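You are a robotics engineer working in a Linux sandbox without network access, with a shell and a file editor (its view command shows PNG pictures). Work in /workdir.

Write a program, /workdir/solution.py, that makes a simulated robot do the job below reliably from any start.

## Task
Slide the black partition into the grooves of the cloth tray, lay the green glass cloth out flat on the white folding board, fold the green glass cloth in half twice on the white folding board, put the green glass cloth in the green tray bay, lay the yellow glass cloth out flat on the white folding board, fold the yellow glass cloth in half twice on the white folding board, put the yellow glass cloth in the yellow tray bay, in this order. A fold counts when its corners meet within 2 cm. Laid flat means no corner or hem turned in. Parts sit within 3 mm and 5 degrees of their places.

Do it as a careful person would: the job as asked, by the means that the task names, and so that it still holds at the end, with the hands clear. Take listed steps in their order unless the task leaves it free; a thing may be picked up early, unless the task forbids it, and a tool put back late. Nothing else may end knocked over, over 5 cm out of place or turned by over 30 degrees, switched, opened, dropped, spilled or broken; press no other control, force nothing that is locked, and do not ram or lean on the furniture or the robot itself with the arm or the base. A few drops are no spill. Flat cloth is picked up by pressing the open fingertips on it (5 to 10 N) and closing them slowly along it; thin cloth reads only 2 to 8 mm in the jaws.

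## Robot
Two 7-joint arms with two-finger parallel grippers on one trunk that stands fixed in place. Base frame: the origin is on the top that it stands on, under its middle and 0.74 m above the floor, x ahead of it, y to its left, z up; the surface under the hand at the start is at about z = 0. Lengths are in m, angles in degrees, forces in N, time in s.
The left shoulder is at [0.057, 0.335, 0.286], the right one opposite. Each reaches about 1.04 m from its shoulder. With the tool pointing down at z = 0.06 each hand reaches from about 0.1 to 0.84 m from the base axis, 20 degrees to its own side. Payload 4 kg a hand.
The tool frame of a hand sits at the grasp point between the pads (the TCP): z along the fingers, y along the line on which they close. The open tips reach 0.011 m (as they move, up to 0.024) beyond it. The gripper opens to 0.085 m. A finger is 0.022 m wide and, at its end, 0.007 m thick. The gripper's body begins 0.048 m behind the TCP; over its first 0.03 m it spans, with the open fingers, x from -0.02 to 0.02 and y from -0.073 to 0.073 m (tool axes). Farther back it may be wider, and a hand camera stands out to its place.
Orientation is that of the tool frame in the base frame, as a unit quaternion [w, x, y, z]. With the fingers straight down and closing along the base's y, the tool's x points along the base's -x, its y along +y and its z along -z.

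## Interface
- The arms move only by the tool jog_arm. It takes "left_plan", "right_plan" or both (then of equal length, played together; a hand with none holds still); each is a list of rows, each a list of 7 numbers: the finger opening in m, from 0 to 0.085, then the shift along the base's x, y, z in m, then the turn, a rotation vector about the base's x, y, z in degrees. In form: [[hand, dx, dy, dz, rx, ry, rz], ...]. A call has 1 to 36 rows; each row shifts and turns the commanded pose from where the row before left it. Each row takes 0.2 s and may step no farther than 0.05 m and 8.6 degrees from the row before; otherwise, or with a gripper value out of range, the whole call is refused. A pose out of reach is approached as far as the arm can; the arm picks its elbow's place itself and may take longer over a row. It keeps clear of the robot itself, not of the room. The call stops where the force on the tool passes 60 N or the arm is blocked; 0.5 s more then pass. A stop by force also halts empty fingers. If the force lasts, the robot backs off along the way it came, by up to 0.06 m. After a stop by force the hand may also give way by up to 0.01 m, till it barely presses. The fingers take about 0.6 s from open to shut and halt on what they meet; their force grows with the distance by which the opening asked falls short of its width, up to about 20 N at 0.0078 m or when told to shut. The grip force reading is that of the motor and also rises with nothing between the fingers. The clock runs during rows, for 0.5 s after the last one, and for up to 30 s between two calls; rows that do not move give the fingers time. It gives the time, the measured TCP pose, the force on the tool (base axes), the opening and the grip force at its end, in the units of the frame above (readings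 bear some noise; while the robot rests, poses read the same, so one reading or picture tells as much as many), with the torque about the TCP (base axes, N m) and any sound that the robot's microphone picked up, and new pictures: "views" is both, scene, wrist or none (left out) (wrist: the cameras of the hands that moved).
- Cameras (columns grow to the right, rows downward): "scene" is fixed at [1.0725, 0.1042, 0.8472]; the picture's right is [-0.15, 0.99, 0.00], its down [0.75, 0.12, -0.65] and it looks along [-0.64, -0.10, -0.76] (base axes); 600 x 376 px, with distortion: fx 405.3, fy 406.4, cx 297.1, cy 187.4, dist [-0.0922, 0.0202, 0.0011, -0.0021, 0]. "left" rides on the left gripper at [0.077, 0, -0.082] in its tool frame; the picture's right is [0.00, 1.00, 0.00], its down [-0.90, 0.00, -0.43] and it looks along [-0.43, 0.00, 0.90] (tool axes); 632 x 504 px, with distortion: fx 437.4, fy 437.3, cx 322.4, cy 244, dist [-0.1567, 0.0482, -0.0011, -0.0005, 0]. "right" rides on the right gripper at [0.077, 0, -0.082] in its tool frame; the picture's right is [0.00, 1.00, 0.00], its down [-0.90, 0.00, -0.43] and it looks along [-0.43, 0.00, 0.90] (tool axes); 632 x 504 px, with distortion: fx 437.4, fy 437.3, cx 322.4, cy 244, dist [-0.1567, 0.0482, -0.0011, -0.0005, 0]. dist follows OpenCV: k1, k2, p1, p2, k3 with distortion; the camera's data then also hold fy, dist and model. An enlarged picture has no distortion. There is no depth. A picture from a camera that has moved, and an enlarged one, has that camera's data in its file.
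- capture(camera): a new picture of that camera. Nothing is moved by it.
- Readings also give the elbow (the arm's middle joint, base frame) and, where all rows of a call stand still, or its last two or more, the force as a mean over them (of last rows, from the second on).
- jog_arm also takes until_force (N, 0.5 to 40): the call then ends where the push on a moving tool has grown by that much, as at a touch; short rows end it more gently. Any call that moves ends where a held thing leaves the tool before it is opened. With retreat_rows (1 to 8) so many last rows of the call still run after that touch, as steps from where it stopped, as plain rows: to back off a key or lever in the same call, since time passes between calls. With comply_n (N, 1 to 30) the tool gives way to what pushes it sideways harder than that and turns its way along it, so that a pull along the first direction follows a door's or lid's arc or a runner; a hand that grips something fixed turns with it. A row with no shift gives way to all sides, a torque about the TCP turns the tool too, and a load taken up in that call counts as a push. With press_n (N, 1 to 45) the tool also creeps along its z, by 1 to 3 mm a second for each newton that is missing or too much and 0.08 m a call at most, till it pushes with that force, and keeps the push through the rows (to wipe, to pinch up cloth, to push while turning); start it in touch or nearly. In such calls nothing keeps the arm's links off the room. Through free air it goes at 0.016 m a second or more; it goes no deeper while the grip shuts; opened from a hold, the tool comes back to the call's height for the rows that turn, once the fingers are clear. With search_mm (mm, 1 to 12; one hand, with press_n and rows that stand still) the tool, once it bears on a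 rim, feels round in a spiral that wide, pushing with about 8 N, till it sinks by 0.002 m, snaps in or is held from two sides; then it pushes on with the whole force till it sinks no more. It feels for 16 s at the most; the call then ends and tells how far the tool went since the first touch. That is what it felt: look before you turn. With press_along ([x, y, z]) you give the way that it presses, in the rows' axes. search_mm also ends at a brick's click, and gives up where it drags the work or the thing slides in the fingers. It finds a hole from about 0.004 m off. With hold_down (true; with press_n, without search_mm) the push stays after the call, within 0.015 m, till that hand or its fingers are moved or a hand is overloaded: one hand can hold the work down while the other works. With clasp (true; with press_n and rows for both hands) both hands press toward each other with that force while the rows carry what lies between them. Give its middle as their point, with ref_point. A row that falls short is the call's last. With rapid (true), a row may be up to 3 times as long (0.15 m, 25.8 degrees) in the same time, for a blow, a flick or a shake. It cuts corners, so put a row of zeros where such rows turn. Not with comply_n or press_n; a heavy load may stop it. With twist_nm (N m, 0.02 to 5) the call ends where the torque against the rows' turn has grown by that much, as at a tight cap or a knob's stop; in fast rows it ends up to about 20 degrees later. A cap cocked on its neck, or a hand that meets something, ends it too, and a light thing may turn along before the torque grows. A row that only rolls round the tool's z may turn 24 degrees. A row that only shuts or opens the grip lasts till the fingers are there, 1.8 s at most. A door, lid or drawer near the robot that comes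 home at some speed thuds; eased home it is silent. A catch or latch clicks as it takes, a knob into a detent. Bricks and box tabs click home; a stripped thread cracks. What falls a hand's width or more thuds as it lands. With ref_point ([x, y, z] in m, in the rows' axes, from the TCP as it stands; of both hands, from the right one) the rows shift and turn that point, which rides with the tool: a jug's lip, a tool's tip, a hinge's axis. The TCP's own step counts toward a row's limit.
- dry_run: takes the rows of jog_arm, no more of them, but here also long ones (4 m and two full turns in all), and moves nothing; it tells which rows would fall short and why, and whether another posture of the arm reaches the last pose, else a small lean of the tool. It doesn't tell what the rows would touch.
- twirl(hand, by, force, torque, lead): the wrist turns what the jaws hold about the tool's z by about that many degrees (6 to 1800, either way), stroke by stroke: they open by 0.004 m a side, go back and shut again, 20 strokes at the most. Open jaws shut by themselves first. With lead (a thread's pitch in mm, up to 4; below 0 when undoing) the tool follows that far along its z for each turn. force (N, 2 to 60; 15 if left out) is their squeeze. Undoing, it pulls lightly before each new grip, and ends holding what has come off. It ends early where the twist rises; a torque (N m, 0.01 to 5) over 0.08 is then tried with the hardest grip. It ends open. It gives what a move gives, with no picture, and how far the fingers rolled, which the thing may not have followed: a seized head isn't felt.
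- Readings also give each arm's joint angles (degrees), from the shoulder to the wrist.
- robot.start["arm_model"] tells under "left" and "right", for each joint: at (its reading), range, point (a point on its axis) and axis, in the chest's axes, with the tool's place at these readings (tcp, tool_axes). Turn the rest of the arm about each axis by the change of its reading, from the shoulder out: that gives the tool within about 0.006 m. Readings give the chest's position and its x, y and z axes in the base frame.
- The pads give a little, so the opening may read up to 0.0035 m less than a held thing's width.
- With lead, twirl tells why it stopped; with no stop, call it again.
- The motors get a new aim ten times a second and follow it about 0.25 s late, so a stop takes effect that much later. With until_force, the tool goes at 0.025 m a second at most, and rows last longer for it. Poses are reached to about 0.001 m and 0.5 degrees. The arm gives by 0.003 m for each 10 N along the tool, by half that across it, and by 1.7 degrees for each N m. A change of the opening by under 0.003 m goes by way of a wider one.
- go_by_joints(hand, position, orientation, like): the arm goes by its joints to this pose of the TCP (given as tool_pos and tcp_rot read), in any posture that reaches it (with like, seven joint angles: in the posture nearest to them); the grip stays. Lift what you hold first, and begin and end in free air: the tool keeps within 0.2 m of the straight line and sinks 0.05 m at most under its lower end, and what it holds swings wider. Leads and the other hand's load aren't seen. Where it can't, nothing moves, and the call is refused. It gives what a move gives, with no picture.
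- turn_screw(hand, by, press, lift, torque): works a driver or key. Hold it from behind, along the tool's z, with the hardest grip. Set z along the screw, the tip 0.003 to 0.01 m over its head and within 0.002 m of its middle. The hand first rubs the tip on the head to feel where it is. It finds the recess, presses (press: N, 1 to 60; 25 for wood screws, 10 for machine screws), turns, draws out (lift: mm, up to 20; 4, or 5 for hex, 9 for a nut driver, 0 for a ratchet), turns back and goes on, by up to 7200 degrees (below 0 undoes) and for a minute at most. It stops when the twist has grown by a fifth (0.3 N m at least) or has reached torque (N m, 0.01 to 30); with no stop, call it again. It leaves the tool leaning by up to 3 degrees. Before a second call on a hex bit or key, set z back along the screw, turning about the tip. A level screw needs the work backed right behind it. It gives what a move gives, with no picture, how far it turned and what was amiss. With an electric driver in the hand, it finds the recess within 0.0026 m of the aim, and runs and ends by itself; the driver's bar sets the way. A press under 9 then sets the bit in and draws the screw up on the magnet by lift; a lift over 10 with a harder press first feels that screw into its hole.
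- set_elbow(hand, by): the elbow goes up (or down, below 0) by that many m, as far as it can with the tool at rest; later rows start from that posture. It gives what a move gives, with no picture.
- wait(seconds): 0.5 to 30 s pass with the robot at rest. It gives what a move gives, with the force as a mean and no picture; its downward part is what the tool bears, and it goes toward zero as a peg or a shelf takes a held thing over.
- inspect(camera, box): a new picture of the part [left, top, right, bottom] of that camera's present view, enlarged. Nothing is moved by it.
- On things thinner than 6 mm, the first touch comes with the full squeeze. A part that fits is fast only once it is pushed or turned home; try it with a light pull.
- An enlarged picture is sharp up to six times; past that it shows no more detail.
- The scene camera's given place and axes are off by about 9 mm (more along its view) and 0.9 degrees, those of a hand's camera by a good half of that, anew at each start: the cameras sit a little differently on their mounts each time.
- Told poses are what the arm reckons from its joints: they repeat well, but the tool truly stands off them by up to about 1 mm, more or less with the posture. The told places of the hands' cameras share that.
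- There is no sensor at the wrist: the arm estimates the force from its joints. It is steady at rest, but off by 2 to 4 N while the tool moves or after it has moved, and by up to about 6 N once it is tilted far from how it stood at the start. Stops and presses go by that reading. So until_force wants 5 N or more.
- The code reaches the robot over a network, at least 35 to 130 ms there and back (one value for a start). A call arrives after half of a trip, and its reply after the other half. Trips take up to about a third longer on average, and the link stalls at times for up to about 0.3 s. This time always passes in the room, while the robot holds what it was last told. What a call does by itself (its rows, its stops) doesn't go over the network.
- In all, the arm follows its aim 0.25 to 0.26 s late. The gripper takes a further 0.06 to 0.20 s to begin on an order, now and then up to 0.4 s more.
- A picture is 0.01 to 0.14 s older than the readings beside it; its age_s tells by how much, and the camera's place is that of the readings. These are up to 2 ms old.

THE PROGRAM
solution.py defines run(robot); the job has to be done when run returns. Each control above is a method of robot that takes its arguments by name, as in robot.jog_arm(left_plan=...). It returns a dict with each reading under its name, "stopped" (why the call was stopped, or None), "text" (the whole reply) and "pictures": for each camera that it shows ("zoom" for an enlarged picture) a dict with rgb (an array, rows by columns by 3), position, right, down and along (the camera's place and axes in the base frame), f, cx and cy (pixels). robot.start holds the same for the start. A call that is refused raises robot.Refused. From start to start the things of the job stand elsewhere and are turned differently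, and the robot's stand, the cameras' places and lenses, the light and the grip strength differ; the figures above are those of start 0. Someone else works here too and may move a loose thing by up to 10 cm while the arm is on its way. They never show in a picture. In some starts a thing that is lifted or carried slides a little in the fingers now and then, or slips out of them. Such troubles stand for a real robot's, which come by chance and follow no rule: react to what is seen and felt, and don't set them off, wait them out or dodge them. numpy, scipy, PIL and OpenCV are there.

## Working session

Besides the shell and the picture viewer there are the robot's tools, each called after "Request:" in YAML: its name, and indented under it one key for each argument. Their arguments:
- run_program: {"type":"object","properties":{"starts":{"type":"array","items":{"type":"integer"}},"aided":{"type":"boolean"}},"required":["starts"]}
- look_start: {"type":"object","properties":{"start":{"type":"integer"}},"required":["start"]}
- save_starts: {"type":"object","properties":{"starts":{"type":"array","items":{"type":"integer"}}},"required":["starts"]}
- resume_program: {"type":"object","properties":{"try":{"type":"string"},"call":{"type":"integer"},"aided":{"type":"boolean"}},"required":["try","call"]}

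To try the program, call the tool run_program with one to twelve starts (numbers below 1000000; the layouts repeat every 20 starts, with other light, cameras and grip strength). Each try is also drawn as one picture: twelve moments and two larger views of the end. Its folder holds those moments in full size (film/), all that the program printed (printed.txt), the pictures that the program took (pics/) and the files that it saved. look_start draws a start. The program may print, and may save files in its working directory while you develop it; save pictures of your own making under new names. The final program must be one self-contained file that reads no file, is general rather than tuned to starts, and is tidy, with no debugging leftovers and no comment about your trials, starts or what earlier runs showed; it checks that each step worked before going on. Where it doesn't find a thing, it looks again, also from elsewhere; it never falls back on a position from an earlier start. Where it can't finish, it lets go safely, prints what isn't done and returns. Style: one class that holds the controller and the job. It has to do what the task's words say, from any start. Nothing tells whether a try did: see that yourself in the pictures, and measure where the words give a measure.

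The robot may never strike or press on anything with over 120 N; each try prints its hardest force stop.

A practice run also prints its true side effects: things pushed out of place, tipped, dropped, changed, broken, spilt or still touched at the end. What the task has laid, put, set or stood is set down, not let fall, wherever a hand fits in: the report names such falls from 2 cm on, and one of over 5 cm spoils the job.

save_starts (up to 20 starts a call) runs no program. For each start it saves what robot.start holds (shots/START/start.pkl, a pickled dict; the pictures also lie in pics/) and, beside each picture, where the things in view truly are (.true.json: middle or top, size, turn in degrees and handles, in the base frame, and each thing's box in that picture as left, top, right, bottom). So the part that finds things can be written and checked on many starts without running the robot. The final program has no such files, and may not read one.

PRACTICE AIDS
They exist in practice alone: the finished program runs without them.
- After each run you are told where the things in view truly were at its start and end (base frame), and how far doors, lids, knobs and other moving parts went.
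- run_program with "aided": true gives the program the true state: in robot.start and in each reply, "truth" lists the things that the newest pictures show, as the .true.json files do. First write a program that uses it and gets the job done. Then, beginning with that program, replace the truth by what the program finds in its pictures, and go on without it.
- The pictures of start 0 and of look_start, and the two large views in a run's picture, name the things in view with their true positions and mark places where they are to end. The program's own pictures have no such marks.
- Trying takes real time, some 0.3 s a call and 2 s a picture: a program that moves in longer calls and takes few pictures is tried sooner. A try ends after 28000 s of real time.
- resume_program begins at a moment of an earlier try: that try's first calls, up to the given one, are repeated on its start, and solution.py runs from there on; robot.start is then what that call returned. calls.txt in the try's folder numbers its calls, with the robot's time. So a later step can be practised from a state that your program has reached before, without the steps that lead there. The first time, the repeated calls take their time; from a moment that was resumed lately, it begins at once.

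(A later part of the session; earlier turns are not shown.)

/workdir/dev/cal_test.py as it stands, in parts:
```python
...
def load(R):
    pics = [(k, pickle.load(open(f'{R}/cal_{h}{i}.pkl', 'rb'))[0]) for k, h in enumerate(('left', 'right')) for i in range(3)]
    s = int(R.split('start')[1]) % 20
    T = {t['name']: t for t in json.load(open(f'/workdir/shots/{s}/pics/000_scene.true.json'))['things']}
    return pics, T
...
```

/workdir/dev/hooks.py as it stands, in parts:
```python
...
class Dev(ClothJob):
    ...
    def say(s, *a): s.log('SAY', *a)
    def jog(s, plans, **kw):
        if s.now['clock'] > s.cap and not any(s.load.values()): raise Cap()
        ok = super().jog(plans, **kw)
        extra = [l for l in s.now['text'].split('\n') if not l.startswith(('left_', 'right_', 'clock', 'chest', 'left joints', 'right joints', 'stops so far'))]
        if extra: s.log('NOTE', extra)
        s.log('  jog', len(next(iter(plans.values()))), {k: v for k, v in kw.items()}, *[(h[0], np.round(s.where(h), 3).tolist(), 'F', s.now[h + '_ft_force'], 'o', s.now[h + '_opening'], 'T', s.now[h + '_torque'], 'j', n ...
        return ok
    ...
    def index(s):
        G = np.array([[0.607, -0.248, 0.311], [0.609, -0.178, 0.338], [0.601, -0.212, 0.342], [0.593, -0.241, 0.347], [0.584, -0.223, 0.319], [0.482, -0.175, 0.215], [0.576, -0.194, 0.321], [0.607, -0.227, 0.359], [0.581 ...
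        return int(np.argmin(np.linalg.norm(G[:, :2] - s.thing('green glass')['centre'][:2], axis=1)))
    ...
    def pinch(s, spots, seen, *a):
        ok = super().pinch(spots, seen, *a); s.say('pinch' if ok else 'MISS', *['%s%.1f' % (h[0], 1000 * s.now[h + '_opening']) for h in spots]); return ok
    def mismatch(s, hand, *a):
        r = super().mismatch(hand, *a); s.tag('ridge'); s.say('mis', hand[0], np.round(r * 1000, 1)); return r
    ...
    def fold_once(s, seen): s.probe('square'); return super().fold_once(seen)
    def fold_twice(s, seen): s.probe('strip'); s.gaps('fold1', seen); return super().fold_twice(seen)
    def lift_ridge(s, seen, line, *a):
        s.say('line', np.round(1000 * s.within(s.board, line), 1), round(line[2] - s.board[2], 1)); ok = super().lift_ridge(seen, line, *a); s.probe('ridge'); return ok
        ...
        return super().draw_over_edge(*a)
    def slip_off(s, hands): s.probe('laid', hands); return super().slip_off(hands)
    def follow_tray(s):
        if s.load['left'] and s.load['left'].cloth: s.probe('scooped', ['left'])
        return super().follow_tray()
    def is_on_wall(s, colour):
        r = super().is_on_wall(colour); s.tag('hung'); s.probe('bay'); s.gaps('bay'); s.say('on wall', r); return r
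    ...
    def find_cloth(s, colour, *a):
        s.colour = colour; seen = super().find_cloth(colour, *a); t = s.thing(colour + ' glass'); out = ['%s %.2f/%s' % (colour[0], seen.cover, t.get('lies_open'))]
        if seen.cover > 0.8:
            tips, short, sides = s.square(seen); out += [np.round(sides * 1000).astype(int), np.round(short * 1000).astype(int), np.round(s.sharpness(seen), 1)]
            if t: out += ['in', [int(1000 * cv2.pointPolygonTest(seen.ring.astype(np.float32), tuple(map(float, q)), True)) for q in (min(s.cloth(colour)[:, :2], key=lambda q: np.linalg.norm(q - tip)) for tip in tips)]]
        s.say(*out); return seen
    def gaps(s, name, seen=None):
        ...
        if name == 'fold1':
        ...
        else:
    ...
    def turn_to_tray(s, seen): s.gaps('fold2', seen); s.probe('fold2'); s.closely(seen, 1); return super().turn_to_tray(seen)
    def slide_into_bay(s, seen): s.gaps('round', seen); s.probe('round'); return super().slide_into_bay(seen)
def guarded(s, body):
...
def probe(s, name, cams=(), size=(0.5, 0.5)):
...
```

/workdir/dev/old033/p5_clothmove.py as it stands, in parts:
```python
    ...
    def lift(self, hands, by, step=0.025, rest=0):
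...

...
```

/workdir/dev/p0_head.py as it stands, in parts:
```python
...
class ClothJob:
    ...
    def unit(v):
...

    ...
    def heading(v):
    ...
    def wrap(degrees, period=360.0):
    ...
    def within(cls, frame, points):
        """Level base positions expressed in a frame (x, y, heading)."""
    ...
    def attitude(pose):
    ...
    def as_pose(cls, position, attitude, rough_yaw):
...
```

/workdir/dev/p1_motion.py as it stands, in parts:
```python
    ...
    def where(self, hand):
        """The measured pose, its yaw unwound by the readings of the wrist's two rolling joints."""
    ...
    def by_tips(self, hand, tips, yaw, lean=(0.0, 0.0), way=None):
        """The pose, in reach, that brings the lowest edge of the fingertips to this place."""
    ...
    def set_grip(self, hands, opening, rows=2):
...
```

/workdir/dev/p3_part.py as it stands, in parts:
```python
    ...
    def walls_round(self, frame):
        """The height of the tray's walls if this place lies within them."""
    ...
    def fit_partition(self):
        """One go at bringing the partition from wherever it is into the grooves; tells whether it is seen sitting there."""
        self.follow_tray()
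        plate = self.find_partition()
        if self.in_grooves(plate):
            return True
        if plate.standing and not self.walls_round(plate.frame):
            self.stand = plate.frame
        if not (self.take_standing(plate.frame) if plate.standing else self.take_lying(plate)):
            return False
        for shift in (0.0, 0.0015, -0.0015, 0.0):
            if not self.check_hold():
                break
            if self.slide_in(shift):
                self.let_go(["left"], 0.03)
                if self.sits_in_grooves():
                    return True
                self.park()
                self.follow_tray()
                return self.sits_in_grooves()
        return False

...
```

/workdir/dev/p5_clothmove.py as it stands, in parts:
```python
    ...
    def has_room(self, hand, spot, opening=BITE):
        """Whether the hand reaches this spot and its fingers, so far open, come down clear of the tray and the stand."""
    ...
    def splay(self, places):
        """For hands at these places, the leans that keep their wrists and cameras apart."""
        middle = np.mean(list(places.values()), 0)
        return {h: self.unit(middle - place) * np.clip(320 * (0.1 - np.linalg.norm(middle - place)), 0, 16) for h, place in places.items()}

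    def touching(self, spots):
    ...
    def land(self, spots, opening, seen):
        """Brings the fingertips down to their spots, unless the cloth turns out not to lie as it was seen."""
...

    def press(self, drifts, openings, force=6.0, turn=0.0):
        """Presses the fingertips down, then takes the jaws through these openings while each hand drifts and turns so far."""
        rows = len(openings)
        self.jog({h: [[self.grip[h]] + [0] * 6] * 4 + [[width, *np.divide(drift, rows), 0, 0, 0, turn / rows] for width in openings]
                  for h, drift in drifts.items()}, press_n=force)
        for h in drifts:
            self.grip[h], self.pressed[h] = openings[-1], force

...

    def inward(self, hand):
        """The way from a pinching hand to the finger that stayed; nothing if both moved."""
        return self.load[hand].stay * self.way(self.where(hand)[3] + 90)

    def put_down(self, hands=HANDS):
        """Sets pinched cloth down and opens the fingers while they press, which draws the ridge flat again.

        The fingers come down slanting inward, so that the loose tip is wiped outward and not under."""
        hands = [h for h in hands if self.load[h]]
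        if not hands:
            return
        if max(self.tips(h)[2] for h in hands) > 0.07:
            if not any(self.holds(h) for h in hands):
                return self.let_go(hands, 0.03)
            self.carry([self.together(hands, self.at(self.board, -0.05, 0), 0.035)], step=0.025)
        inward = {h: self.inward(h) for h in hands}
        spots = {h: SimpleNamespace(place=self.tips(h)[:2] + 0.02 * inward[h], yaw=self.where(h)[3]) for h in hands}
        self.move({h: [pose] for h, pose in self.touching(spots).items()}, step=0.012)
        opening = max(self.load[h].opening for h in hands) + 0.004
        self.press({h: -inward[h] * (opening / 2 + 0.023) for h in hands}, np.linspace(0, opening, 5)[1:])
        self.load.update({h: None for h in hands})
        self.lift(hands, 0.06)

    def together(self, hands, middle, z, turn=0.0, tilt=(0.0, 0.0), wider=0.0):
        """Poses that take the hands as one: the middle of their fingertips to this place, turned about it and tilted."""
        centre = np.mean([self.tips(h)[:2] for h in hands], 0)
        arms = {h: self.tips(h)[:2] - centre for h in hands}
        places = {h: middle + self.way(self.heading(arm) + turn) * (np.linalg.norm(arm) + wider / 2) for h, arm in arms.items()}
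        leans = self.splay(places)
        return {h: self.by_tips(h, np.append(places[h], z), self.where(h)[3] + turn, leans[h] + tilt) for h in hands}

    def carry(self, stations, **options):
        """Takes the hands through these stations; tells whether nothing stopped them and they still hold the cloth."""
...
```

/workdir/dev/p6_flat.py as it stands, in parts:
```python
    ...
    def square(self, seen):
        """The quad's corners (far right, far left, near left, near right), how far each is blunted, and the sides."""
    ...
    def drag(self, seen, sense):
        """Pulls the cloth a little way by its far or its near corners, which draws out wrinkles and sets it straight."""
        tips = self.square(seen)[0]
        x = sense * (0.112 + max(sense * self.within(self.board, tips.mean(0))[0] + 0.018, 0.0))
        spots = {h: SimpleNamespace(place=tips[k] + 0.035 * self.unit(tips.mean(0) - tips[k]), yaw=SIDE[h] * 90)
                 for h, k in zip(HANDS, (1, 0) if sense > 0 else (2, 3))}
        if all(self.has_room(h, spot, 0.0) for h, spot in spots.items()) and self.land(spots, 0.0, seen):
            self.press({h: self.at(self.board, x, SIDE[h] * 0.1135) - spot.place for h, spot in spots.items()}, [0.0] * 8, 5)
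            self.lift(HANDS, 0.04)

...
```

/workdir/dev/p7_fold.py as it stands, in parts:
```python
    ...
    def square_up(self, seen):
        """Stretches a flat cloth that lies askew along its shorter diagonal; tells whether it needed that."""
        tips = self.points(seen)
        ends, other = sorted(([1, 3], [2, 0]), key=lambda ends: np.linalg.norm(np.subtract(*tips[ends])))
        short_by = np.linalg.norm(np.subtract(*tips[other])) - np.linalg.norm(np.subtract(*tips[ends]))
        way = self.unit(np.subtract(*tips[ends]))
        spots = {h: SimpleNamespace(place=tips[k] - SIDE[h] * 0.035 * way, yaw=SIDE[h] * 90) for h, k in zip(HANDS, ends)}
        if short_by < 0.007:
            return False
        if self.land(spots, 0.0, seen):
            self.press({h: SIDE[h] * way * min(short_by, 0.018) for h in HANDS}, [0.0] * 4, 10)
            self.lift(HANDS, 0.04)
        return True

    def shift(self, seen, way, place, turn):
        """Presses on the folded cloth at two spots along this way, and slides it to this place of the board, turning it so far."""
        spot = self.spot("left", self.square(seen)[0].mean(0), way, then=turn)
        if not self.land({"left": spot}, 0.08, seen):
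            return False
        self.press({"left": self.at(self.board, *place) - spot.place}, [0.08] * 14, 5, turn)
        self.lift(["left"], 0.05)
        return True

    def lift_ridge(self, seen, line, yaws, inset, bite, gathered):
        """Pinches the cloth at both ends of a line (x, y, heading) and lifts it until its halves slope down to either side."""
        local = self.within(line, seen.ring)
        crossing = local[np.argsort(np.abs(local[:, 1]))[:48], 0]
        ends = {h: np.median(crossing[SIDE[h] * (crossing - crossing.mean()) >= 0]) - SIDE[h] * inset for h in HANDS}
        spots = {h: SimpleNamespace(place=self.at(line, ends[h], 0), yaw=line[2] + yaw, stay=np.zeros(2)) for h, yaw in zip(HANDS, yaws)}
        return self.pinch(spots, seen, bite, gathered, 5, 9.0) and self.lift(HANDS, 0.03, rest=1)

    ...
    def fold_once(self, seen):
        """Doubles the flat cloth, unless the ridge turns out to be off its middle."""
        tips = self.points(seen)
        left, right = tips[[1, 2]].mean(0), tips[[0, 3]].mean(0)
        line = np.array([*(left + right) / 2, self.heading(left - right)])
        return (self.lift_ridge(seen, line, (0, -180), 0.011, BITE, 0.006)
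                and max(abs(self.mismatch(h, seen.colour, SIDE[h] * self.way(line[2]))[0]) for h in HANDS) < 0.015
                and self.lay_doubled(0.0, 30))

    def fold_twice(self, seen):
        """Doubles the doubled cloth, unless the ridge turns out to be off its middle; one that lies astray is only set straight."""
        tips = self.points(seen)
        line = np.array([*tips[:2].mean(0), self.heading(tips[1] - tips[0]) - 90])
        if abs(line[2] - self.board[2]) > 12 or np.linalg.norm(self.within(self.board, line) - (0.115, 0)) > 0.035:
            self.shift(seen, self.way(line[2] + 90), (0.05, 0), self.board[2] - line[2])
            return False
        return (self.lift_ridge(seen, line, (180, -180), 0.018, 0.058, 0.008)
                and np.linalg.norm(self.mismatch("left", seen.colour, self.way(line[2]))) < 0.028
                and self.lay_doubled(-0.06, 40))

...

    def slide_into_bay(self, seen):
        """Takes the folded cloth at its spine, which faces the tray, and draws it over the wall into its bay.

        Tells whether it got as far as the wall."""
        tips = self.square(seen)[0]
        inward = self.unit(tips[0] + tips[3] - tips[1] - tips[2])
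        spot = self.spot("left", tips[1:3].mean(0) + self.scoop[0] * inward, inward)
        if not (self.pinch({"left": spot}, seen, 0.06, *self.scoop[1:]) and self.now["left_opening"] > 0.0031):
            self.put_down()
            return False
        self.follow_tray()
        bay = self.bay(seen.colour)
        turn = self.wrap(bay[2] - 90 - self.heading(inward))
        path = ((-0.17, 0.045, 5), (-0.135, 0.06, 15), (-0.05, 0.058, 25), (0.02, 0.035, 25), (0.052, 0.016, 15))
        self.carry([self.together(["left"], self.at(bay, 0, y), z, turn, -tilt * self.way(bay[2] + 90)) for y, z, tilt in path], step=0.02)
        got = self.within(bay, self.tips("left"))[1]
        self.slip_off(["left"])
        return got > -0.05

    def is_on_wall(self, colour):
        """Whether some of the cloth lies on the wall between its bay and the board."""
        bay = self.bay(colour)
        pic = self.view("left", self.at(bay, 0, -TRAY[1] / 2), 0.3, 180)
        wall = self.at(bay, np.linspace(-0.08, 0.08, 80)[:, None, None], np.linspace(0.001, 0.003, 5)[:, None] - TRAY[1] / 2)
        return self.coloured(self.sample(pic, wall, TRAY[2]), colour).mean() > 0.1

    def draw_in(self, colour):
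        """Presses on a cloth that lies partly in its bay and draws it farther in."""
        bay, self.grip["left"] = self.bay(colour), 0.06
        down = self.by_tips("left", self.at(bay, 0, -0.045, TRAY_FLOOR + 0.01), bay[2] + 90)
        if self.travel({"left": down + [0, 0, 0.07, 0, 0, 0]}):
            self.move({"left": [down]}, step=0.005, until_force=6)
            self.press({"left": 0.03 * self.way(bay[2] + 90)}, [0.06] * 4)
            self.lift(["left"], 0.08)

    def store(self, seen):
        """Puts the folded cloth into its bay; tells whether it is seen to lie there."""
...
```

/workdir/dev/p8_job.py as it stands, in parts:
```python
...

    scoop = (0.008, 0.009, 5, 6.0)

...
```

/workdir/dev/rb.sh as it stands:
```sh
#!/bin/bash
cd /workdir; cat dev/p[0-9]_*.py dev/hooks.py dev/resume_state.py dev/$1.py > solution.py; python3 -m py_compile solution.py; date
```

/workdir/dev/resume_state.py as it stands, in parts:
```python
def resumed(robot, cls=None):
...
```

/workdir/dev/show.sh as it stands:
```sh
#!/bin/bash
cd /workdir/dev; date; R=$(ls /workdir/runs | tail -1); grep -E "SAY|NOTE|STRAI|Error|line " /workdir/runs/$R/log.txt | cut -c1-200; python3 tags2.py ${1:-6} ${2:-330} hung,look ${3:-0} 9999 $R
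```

View /workdir/pics/m.png

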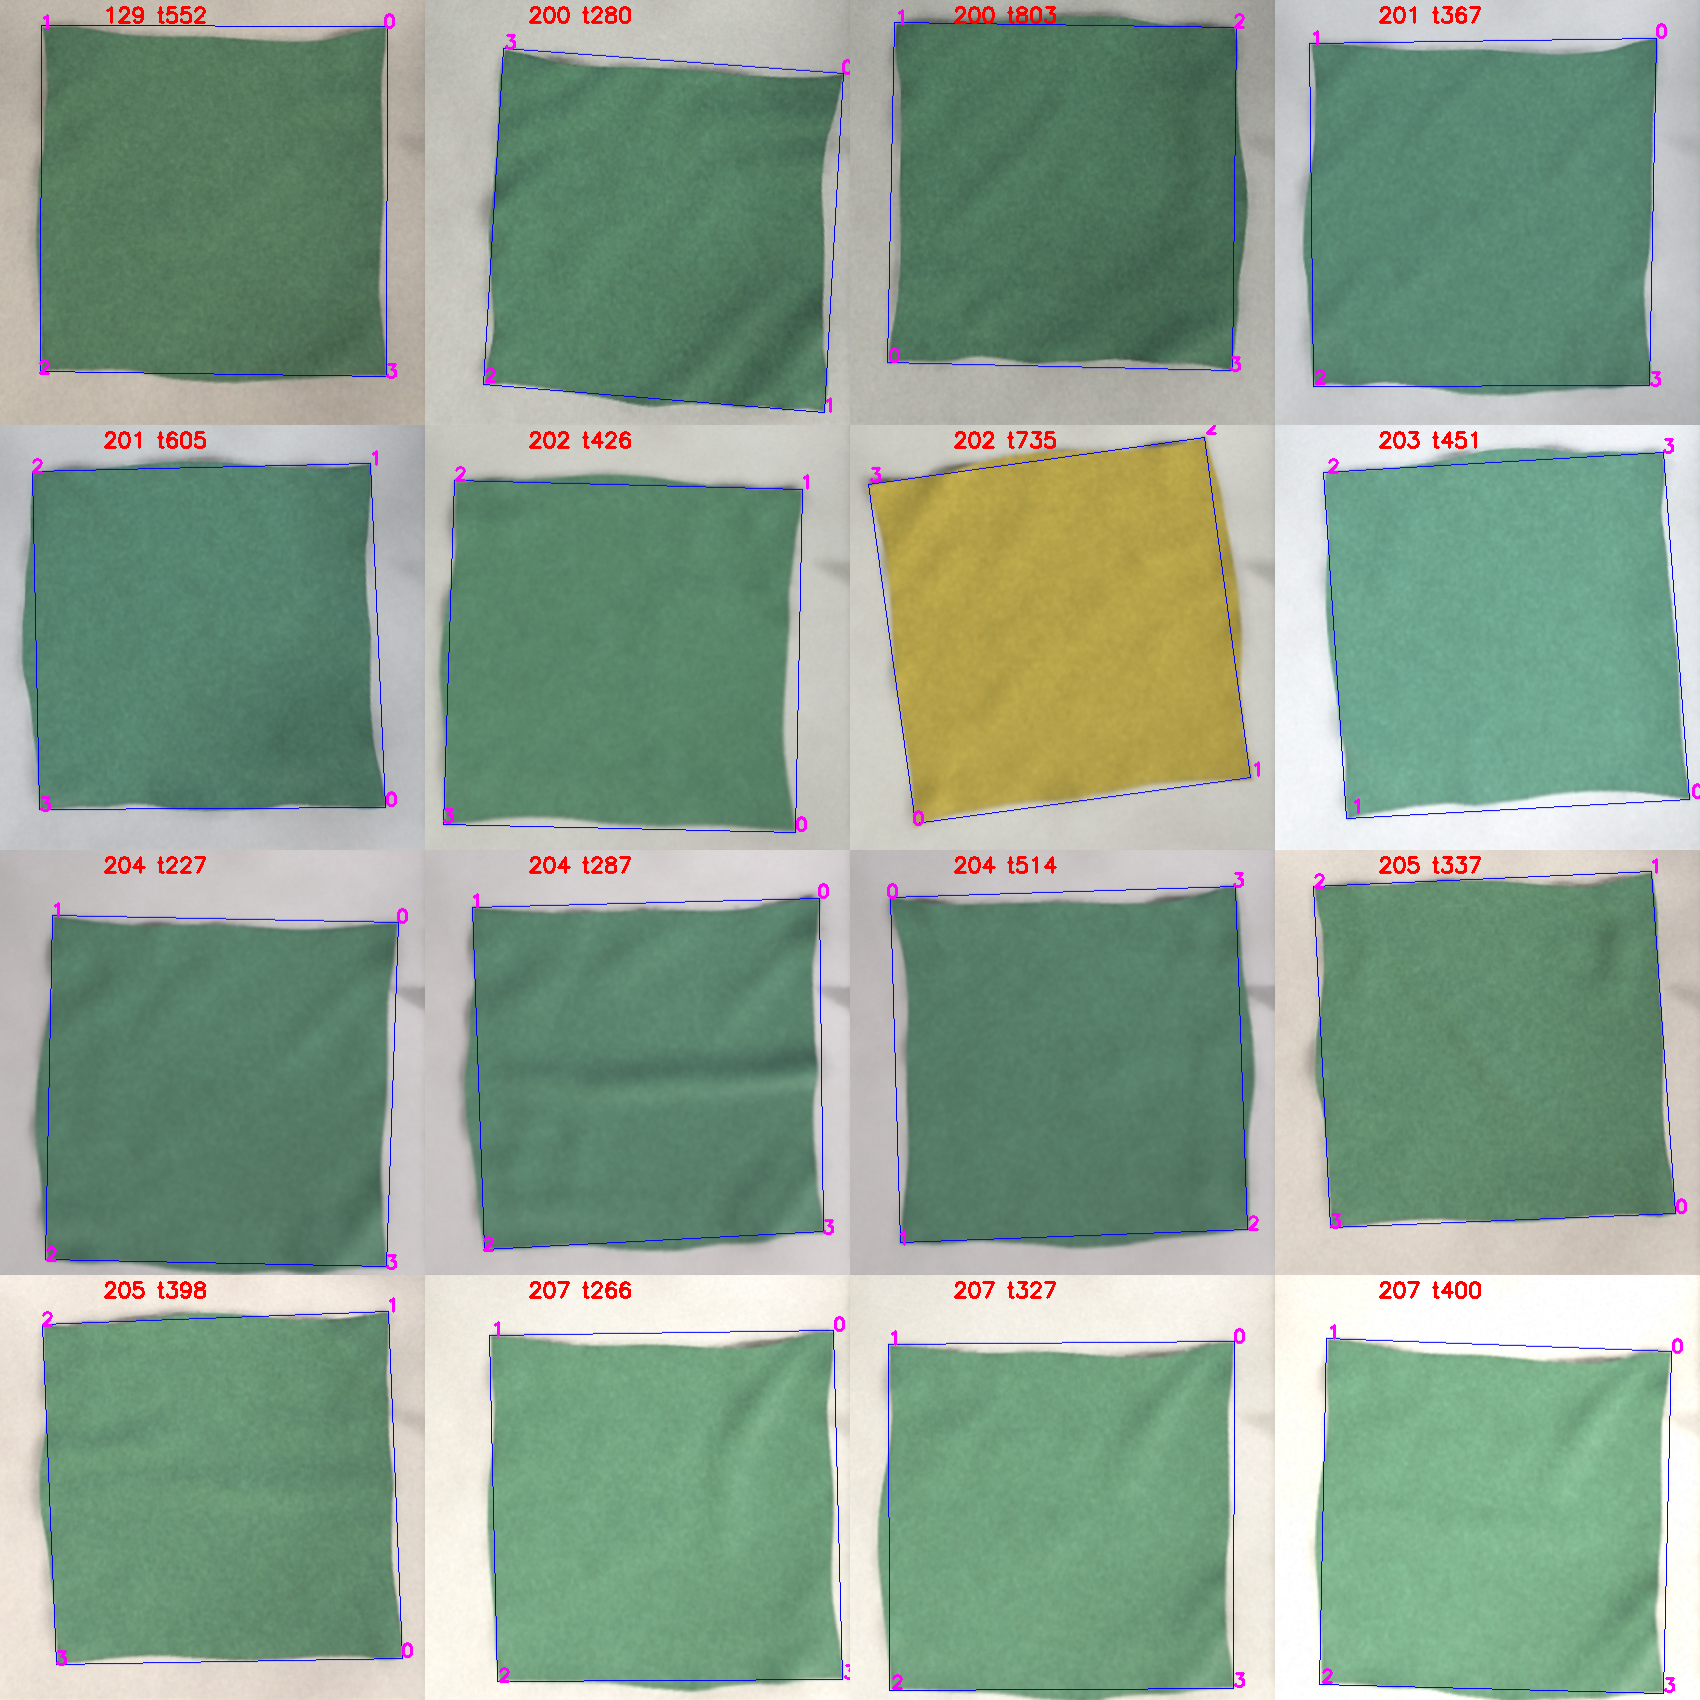

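```bash
cd /workdir/dev; mkdir -p old048; cp p[0-9]_*.py hooks.py old048/
python3 - <<'EOF'
import re
def sub(f,a,b):
    t=open(f).read(); assert t.count(a)==1,(f,a,t.count(a)); open(f,'w').write(t.replace(a,b))
sub('p5_clothmove.py','''        """For hands at these places, the leans that keep their wrists and cameras apart."""
        middle = np.mean(list(places.values()), 0)
        return {h: self.unit(middle - place) * np.clip(320 * (0.1 - np.linalg.norm(middle - place)), 0, 16) for h, place in places.items()}
''','''        """For hands at these places, the leans that keep their wrists and cameras apart; of two close ones the left stays upright."""
        middle = np.mean(list(places.values()), 0)
        half = max(np.linalg.norm(middle - place) for place in places.values())
        return {h: self.unit(middle - place) * np.clip(320 * (0.1 - half), 0, 18) * (1 - SIDE[h] * (half < 0.06)) for h, place in places.items()}
''')
sub('p5_clothmove.py','''        leans = self.splay(places)
        return {h: self.by_tips(h, np.append(places[h], z), self.where(h)[3] + turn, leans[h] + tilt) for h in hands}
''','''        tilting, poses = Rotation.from_rotvec([tilt[1], -tilt[0], 0], degrees=True), {}
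        for h, lean in self.splay(places).items():
            pose = self.pose((0, 0, 0), self.where(h)[3] + turn, lean)
            pose = self.as_pose(pose[:3], tilting * self.attitude(pose), pose[3])
            poses[h] = self.by_tips(h, np.append(places[h], z), pose[3], pose[4:])
        return poses
''')
sub('p7_fold.py','''self.lift_ridge(seen, line, (180, -180), 0.018, 0.058, 0.008)
''','''self.lift_ridge(seen, line, (180, -180), 0.023, self.bite2, 0.008) and self.now["left_opening"] > 0.003
''')
t=open('p7_fold.py').read()
a=t.index('    def slide_into_bay'); b=t.index('    def is_on_wall')
t=t[:a]+'''    def slide_into_bay(self, seen):
        """Pinches a pleat in the folded cloth's spine, which faces the tray, and draws the cloth over the wall into its bay.

        Tells whether it got as far as the wall."""
        tips = self.square(seen)[0]
        inward = self.unit(tips[0] + tips[3] - tips[1] - tips[2])
        spot = self.spot("left", tips[1:3].mean(0) + self.scoop[0] * inward, self.way(self.heading(inward) + 90), stay=False)
        if not (self.pinch({"left": spot}, seen, *self.scoop[1:]) and self.now["left_opening"] > 0.0031):
            self.put_down()
            return False
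        self.follow_tray()
        bay = self.bay(seen.colour)
        turn = self.wrap(bay[2] - 90 - self.heading(inward))
        path = ((-0.17, 0.04), (-0.135, 0.058), (-0.05, 0.058), (0.02, 0.035), (0.072, 0.022), (0.066, 0.01))
        self.carry([self.together(["left"], self.at(bay, 0, y), z, turn) for y, z in path], step=0.02)
        got = self.within(bay, self.tips("left"))[1]
        self.spread_pleat()
        return got > -0.05

    def spread_pleat(self):
        self.press({"left": np.zeros(2)}, np.linspace(0, self.load["left"].opening, 5)[1:], 5)
        self.load["left"] = None
        self.lift(["left"], 0.08)

'''+t[b:]
open('p7_fold.py','w').write(t)
sub('p8_job.py','scoop = (0.008, 0.009, 5, 6.0)','scoop = (0.011, 0.046, 0.014, 4, 9.0)\n    bite2 = 0.062')
sub('p3_part.py','if plate.standing and not self.walls_round(plate.frame):','if plate.standing and self.stand is None and not self.walls_round(plate.frame):')
sub('hooks.py','''    def slip_off(s, hands): s.probe('laid', hands); return super().slip_off(hands)
''','''    def slip_off(s, hands): s.probe('laid', hands); return super().slip_off(hands)
    def spread_pleat(s): s.probe('laid', ['left']); return super().spread_pleat()
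''')
EOF
cat > r9.py <<'EOF'
class V(Dev):
    colour = 'yellow'
def body(s):
    seen = s.find_cloth('yellow')
    s.fold_once(seen)
    seen = s.find_cloth('yellow', (0.05, 0))
    s.say('fold2 ->', s.fold_twice(seen)); s.put_down()
    seen = s.find_cloth('yellow', (0.05, -0.06))
    s.say('stored', s.store(seen))
def run(robot):
    s = resumed(robot, V); s.cap = 385; guarded(s, body)
EOF
./rb.sh r9; python3 -c "
import pickle; m=pickle.load(open('/workdir/shots/0/start.pkl','rb'))['arm_model']; print(m['left']['range'], m['right']['range'])"
```

```text
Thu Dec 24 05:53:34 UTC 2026
[[-175.0, 175.0], [-126.0, 126.0], [-175.0, 175.0], [2.0, 145.0], [-175.0, 175.0], [-117.0, 117.0], [-175.0, 175.0]] [[-175.0, 175.0], [-126.0, 126.0], [-175.0, 175.0], [2.0, 145.0], [-175.0, 175.0], [-117.0, 117.0], [-175.0, 175.0]]
```

Request:
resume_program:
  try: "038_start130"
  call: 137
  aided: true

```text
start 130: the program ran to its end; ended at 369 s after 95 calls; force stops 0; side effects: none; picture: runs/049_start130/film.png
truly, at the start (base frame, m): partition middle [0.27, 0.13, 0.03], turned 90.0 degrees; green glass cloth middle [0.563, -0.243, 0.016], its own corners [[0.557, -0.265, 0.001], [0.67, -0.226, 0.001], [0.556, -0.242, 0.003], [0.548, -0.232, 0.003]], 35% lying open; white folding board top [0.485, 0.105, 0.005], turned 90.0 degrees; green tray bay top [0.564, 0.415, 0.004], turned 90.0 degrees; yellow glass cloth middle [0.297, -0.211, 0.014], its own corners [[0.212, -0.188, 0.003], [0.322, -0.142, 0.001], [0.221, -0.256, 0.001], [0.202, -0.173, 0.001]], 30% lying open; yellow tray bay top [0.376, 0.415, 0.004], turned 90.0 degrees; cloth tray middle [0.47, 0.415, 0.018], turned 90.0 degrees
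truly, at the end (base frame, m): partition middle [0.47, 0.416, 0.034], turned 90.0 degrees; green glass cloth middle [0.563, -0.243, 0.016], its own corners [[0.557, -0.265, 0.001], [0.67, -0.226, 0.001], [0.556, -0.242, 0.003], [0.548, -0.232, 0.003]], 35% lying open; white folding board top [0.485, 0.105, 0.005], turned 90.0 degrees; green tray bay top [0.564, 0.415, 0.004], turned 90.0 degrees; yellow glass cloth middle [0.368, 0.423, 0.01], its own corners [[0.435, 0.353, 0.01], [0.423, 0.348, 0.005], [0.422, 0.345, 0.006], [0.408, 0.348, 0.008]], 28% lying open; yellow tray bay top [0.376, 0.415, 0.004], turned 90.0 degrees; cloth tray middle [0.47, 0.415, 0.018], turned 90.0 degrees
```

```bash
cd /workdir/dev; ./show.sh 6 330
```

```text
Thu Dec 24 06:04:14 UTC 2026
[5 t=232.0] SAY y 0.99/1.0 [270 276 271 274] [1 1 1 3] [0.6 1.  1.  1. ] in [-4, -4, -4, -1]
[7 t=232.0] SAY P square 0:(149 -132 6) 1:(134 144 7) 2:(-148 137 6) 3:(-128 -135 6) |
[7 t=232.0] SAY line [1.1 2.3] 93.3
[43 t=243.7] SAY pinch l2.4 r2.4
[51 t=245.0] SAY P ridge 0:(109 -134 6) 1:(93 145 8) 2:(-109 134 6) 3:(-83 -136 7) | l(-7 135 57)o2.4 r(8 -120 56)o2.4
[52 t=245.0] SAY mis l [0.5 0.5]
[54 t=245.0] SAY mis r [5.6 7.5]
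[66 t=247.9] SAY P turned 0:(139 -147 43) 1:(128 131 42) 2:(127 130 41) 3:(118 -132 48) | l(131 129 164)o2.4 r(130 -129 165)o2.4
[99 t=252.5] SAY P laid 0:(119 -148 7) 1:(119 132 12) 2:(120 133 8) 3:(116 -135 6) | l(-1 129 15)o2.4 r(-1 -130 14)o2.4
[111 t=255.5] SAY P released 0:(119 -147 7) 1:(120 133 12) 2:(121 134 8) 3:(115 -135 6) | l(-30 129 68)o22.4 r(-32 -130 67)o22.4
[121 t=258.8] STRAIGHTEN go_ r
[123 t=263.7] SAY y 0.50/0.53
[124 t=263.7] SAY P strip 0:(119 -147 7) 1:(120 133 12) 2:(121 134 8) 3:(115 -135 6) |
[124 t=263.7] SAY fold1 [141 286] [[4, -12, 1], [-1, -1, 4]]
[124 t=263.7] SAY line [120.6  -7. ] -0.8
[215 t=281.8] SAY pinch l6.8 r3.6
[223 t=283.1] SAY P ridge 0:(130 -91 6) 1:(126 89 12) 2:(127 92 7) 3:(107 -100 6) | l(100 -7 56)o6.8 r(10 -5 61)o3.6
[225 t=283.1] SAY mis l [13.6 -6.4]
[255 t=289.0] SAY P turned 0:(135 10 52) 1:(109 -4 46) 2:(109 1 41) 3:(126 -14 43) | l(130 -13 165)o4.4 r(129 -106 170)o3.6
[295 t=294.5] SAY P laid 0:(108 18 10) 1:(115 3 6) 2:(122 4 7) 3:(119 -8 9) | l(-0 -15 15)o4.4 r(0 -107 21)o3.6
[306 t=298.3] SAY P released 0:(109 18 11) 1:(115 3 6) 2:(122 4 7) 3:(120 -8 9) | l(-39 -14 61)o22.4 r(-37 -143 53)o22.4
[306 t=298.3] SAY fold2 -> True
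[317 t=306.6] SAY y 0.26/0.29
[319 t=306.6] SAY fold2 [145 152] max 28 [[-1, -1, -2], [6, 0, -1], [4, -12, 1], [-7, 14, 3]]
[320 t=306.6] SAY P fold2 0:(109 18 11) 1:(115 3 6) 2:(122 4 7) 3:(120 -8 9) |
[359 t=322.2] SAY y 0.25/0.28
[359 t=322.2] SAY round [144 153] max 29 [[-1, 2, -2], [-1, -5, -1], [-13, -3, 1], [14, 7, 3]]
[360 t=322.2] SAY P round 0:(-8 -34 11) 1:(-23 -39 6) 2:(-23 -46 7) 3:(-35 -43 9) |
[401 t=333.0] SAY pinch l2.0
[430 t=340.9] SAY y 0.25/0.28
[430 t=340.9] SAY round [144 149] max 26 [[1, 2, -3], [0, -6, -2], [-13, -1, 1], [12, 6, 4]]
[432 t=340.9] SAY P round 0:(-24 -42 13) 1:(-35 -46 6) 2:(-36 -54 7) 3:(-49 -49 10) |
[503 t=356.3] SAY pinch l4.1
[506 t=356.3] SAY P scooped 0:(-27 -33 11) 1:(-39 -41 6) 2:(-40 -47 7) 3:(-53 -42 9) | l(-77 86 29)o4.1
[536 t=361.3] SAY P laid 0:(-50 258 9) 1:(-62 246 5) 2:(-64 244 6) 3:(-78 248 8) | l(-109 376 10)o4.1
[563 t=368.9] SAY P bay 0:(-50 249 10) 1:(-62 244 5) 2:(-63 241 6) 3:(-77 244 8) | l(-106 210 207)o84.8
[563 t=368.9] SAY bay  max 28 [[1, -1, -2], [0, -4, -1], [-14, -1, 1], [13, 5, 3]]
[563 t=368.9] SAY on wall False
[563 t=368.9] SAY stored True
[563 t=368.9] SAY END
```

View /workdir/pics/m.png

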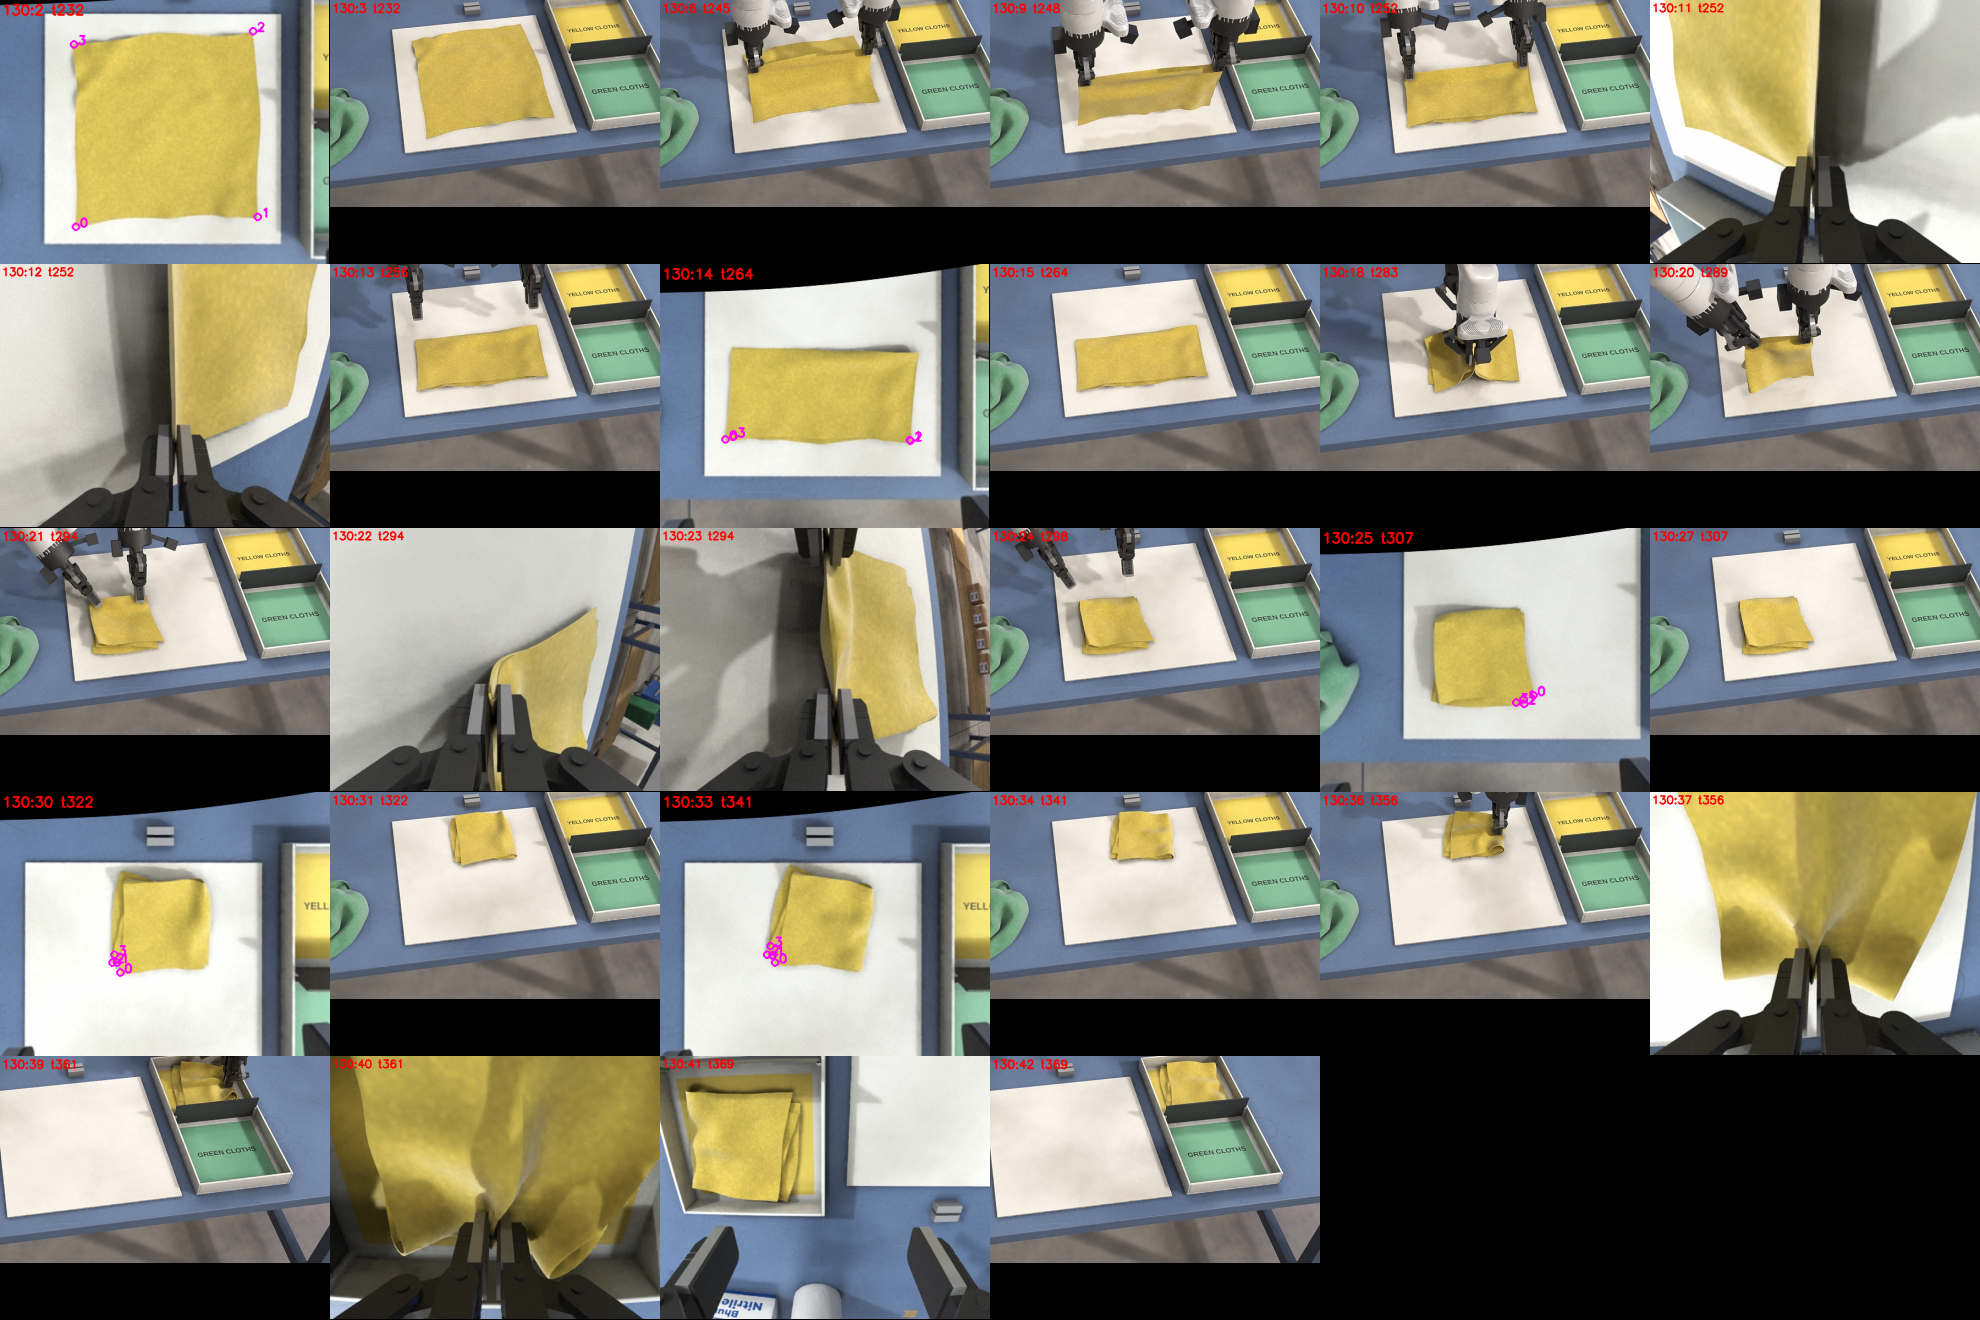

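```bash
cd /workdir/dev; python3 pl.py 049_start130 263 365
```

```text
263.7 SAY y 0.50/0.53
263.7 SAY P strip 0:(119 -147 7) 1:(120 133 12) 2:(121 134 8) 3:(115 -135 6) |
263.7 SAY fold1 [141 286] [[4, -12, 1], [-1, -1, 4]]
263.7 SAY line [120.6  -7. ] -0.8
268.9 jog 15 {rapid: True}  l[584 98 81 179 0 0] F 1.3 o62.1 r[481 99 85 -181 34 -0] F 0.4 o62.4
270.6 jog 3 {}  l[584 98 27 180 0 -0] F 1.4 o62.1 r[482 99 29 -181 34 -0] F 1.9 o62.4
274.2 jog 9 {press_n: 9.0}  l[586 98 32 179 0 -0] F 8.5 o7.1 r[484 99 33 -181 34 -1] F 9.8 o8.3
275.0 jog 1 {}  l[585 98 32 179 0 0] F 3.8 o6.8 r[482 99 33 -181 34 -0] F 3.6 o8.0
280.6 jog 1 {}  l[584 98 32 179 0 0] F 4.1 o6.8 r[482 99 33 -181 35 -0] F 3.9 o3.6
281.8 jog 3 {}  l[584 98 51 179 0 0] F 0.5 o6.8 r[481 99 51 -181 34 -1] F 0.1 o3.6
281.8 SAY pinch l6.8 r3.6
283.1 jog 3 {}  l[585 97 81 179 0 0] F 0.3 o6.8 r[481 99 82 -181 34 -1] F -0.5 o3.6
283.1 SAY P ridge 0:(130 -91 6) 1:(126 89 12) 2:(127 92 7) 3:(107 -100 6) | l(100 -7 56)o6.8 r(10 -5 61)o3.6
283.1 SAY mis l [13.6 -6.4]
289.0 jog 25 {}  l[614 91 190 270 0 -0] F 0.9 o4.4 r[614 -16 190 -90 -0 34] F 1.6 o3.6
289.0 SAY P turned 0:(135 10 52) 1:(109 -4 46) 2:(109 1 41) 3:(126 -14 43) | l(130 -13 165)o4.4 r(129 -106 170)o3.6
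294.5 jog 22 {}  l[468 90 34 270 40 -0] F 3.6 o4.4 r[472 -17 36 -77 36 37] F 3.6 o3.6
294.5 SAY P laid 0:(108 18 10) 1:(115 3 6) 2:(122 4 7) 3:(119 -8 9) | l(-0 -15 15)o4.4 r(0 -107 21)o3.6
296.1 jog 2 {}  l[469 90 34 270 40 -0] F 2.3 o22.4 r[471 -17 36 -77 35 37] F 1.5 o22.4
298.3 jog 4 {}  l[430 90 79 270 40 -0] F 0.9 o22.4 r[438 -50 72 -77 23 28] F -0.1 o22.4
298.3 SAY P released 0:(109 18 11) 1:(115 3 6) 2:(122 4 7) 3:(120 -8 9) | l(-39 -14 61)o22.4 r(-37 -143 53)o22.4
298.3 SAY fold2 -> True
306.6 jog 25 {rapid: True}  r[361 -420 261 -90 0 0] F 0.2 o22.4 l[476 40 339 5 -0 -0] F 0.8 o85.2
306.6 SAY y 0.26/0.29
306.6 SAY fold2 [145 152] max 28 [[-1, -1, -2], [6, 0, -1], [4, -12, 1], [-7, 14, 3]]
306.6 SAY P fold2 0:(109 18 11) 1:(115 3 6) 2:(122 4 7) 3:(120 -8 9) |
311.2 jog 15 {rapid: True}  l[549 100 118 180 -0 -0] F 1.3 o85.2
313.2 jog 6 {rapid: True}  l[536 42 77 139 0 0] F 0.9 o80.4
314.6 jog 3 {}  l[536 42 22 139 -0 0] F 3.0 o80.4
318.8 jog 18 {press_n: 5}  l[400 133 22 45 1 -0] F 4.7 o80.8
320.1 jog 3 {}  l[400 134 72 45 0 -0] F 0.5 o80.4
322.2 jog 7 {rapid: True}  l[340 129 337 5 -0 0] F 0.4 o85.2
322.2 SAY y 0.25/0.28
322.2 SAY round [144 153] max 29 [[-1, 2, -2], [-1, -5, -1], [-13, -3, 1], [14, 7, 3]]
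322.2 SAY P round 0:(-8 -34 11) 1:(-23 -39 6) 2:(-23 -46 7) 3:(-35 -43 9) |
325.1 jog 9 {rapid: True}  l[401 189 84 89 0 0] F 1.8 o46.4
326.5 jog 3 {}  l[402 189 31 89 -0 -0] F 2.7 o46.4
329.7 jog 8 {press_n: 9.0}  l[402 189 32 89 0 -1] F 10.6 o13.9
330.6 jog 1 {}  l[401 189 33 89 0 -0] F 2.6 o13.3
331.8 jog 1 {}  l[401 189 33 89 -0 -0] F 1.4 o2.0
333.0 jog 3 {}  l[401 189 53 89 -0 -0] F 0.1 o2.0
333.0 SAY pinch l2.0
334.0 jog 2 {}  l[401 189 34 89 -0 -0] F 2.5 o2.0
337.2 jog 8 {press_n: 6.0}  l[401 189 30 89 0 -0] F 5.7 o50.8
338.5 jog 3 {}  l[401 190 90 89 0 -0] F 0.0 o50.3
340.9 jog 9 {rapid: True}  l[340 129 338 5 0 0] F 0.6 o85.2
340.9 SAY y 0.25/0.28
340.9 SAY round [144 149] max 26 [[1, 2, -3], [0, -6, -2], [-13, -1, 1], [12, 6, 4]]
340.9 SAY P round 0:(-24 -42 13) 1:(-35 -46 6) 2:(-36 -54 7) 3:(-49 -49 10) |
343.9 jog 9 {rapid: True}  l[408 190 85 80 -0 -0] F 1.2 o46.4
345.3 jog 3 {}  l[407 190 30 80 -0 0] F 5.5 o46.4
348.5 jog 8 {press_n: 9.0}  l[410 190 33 80 0 -0] F 9.0 o13.9
349.5 jog 1 {}  l[408 191 34 80 0 0] F 2.7 o13.3
355.1 jog 1 {}  l[408 191 33 80 -0 -0] F 1.1 o4.1
356.3 jog 3 {}  l[408 190 54 80 0 0] F 1.1 o4.1
356.3 SAY pinch l4.1
356.3 SAY P scooped 0:(-27 -33 11) 1:(-39 -41 6) 2:(-40 -47 7) 3:(-53 -42 9) | l(-77 86 29)o4.1
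361.3 jog 19 {}  l[375 480 35 90 -0 0] F 1.7 o4.1
361.3 SAY P laid 0:(-50 258 9) 1:(-62 246 5) 2:(-64 244 6) 3:(-78 248 8) | l(-109 376 10)o4.1
364.6 jog 8 {press_n: 5}  l[375 481 29 90 -0 0] F 3.8 o46.1
```

```bash
cd /workdir/dev; cat > ed.py <<'EOF'
def sub(f,a,b,n=1):
    t=open(f).read(); assert t.count(a)==n,(f,a,t.count(a)); open(f,'w').write(t.replace(a,b))
def cut(f,start,end,new):
    t=open(f).read(); a=t.index(start); b=t.index(end,a+1) if end else len(t); open(f,'w').write(t[:a]+new+t[b:])
EOF
python3 - <<'EOF'
from ed import *
cut('p5_clothmove.py','    def press(','    def inward(','''    def press(self, drifts, rows, force=6.0, opening=None, turn=0.0):
        """Presses the fingertips down; then, over so many rows, each hand drifts and turns so far and the jaws go to this opening."""
        widths = {h: np.linspace(self.grip[h], self.grip[h] if opening is None else opening, rows + 1) for h in drifts}
        self.jog({h: [[self.grip[h]] + [0] * 6] * 4 + [[width, *np.divide(drift, rows), 0, 0, 0, turn / rows] for width in widths[h][1:]]
                  for h, drift in drifts.items()}, press_n=force)
        for h in drifts:
            self.grip[h], self.pressed[h] = widths[h][-1], force

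    def pinch(self, spots, seen, opening=BITE, gathered=0.016, rows=2, force=6.0, lead=0.0):
        """Pinches cloth up: gathers it to a ridge of this width while pressing, eases off, and shuts on the ridge.

        With lead, the right hand first gathers so much alone, which raises all layers under the left one."""
        if not (all(self.has_room(h, spot, opening) for h, spot in spots.items()) and self.land(spots, opening, seen)):
            return False
        if lead:
            self.press({"right": np.zeros(2)}, 3, force, opening - lead)
        self.press({h: spot.stay * (opening - gathered) / 2 for h, spot in spots.items()}, rows, force, gathered)
        self.lift(spots, 0.0016)
        self.set_grip(spots, 0.0, 1)
        for h, spot in spots.items():
            self.load[h] = SimpleNamespace(cloth=True, opening=opening, stay=spot.stay @ self.way(spot.yaw + 90))
        self.lift(spots, 0.02, step=0.01)
        return all(self.now[h + "_opening"] > 0.00155 for h in spots)

''')
sub('p5_clothmove.py','for h in hands}, np.linspace(0, opening, 5)[1:])','for h in hands}, 4, opening=opening)')
sub('p6_flat.py','for h, spot in spots.items()}, [0.0] * 8, 5)','for h, spot in spots.items()}, 8, 5)')
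sub('p7_fold.py','for h in HANDS}, [0.0] * 4, 10)','for h in HANDS}, 4, 10)')
sub('p7_fold.py','[0.08] * 14, 5, turn)','14, 5, turn=turn)')
sub('p7_fold.py','np.linspace(0, self.load["left"].opening, 5)[1:], 5)','4, 5, self.load["left"].opening)')
sub('p7_fold.py','self.way(bay[2] + 90)}, [0.06] * 4)','self.way(bay[2] + 90)}, 4)')
sub('p7_fold.py','def lift_ridge(self, seen, line, yaws, inset, bite, gathered):','def lift_ridge(self, seen, line, yaws, inset, *pinching):')
sub('p7_fold.py','self.pinch(spots, seen, bite, gathered, 5, 9.0)','self.pinch(spots, seen, *pinching)')
sub('p7_fold.py','0.011, BITE, 0.006)','0.011, BITE, 0.006, 5, 9.0)')
sub('p7_fold.py','0.023, self.bite2, 0.008)','0.023, *self.bite2)')
sub('p8_job.py','bite2 = 0.062','bite2 = (0.058, 0.009, 5, 12.0, 0.02)')
sub('hooks.py','''    def mismatch(s, hand, *a):''','''    trace = False
    def press(s, drifts, *a, **k):
        super().press(drifts, *a, **k)
        if s.trace: s.probe('pressed', ['left'])
    def mismatch(s, hand, *a):''')
EOF
cat > r9.py <<'EOF'
class V(Dev):
    colour = 'yellow'
def body(s):
    seen = s.find_cloth('yellow')
    s.fold_once(seen)
    seen = s.find_cloth('yellow', (0.05, 0)); s.trace = True
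    s.say('fold2 ->', s.fold_twice(seen)); s.gaps('fold2')
def run(robot):
    s = resumed(robot, V); s.cap = 385; guarded(s, body)
EOF
./rb.sh r9
```

```text
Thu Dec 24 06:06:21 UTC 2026
```

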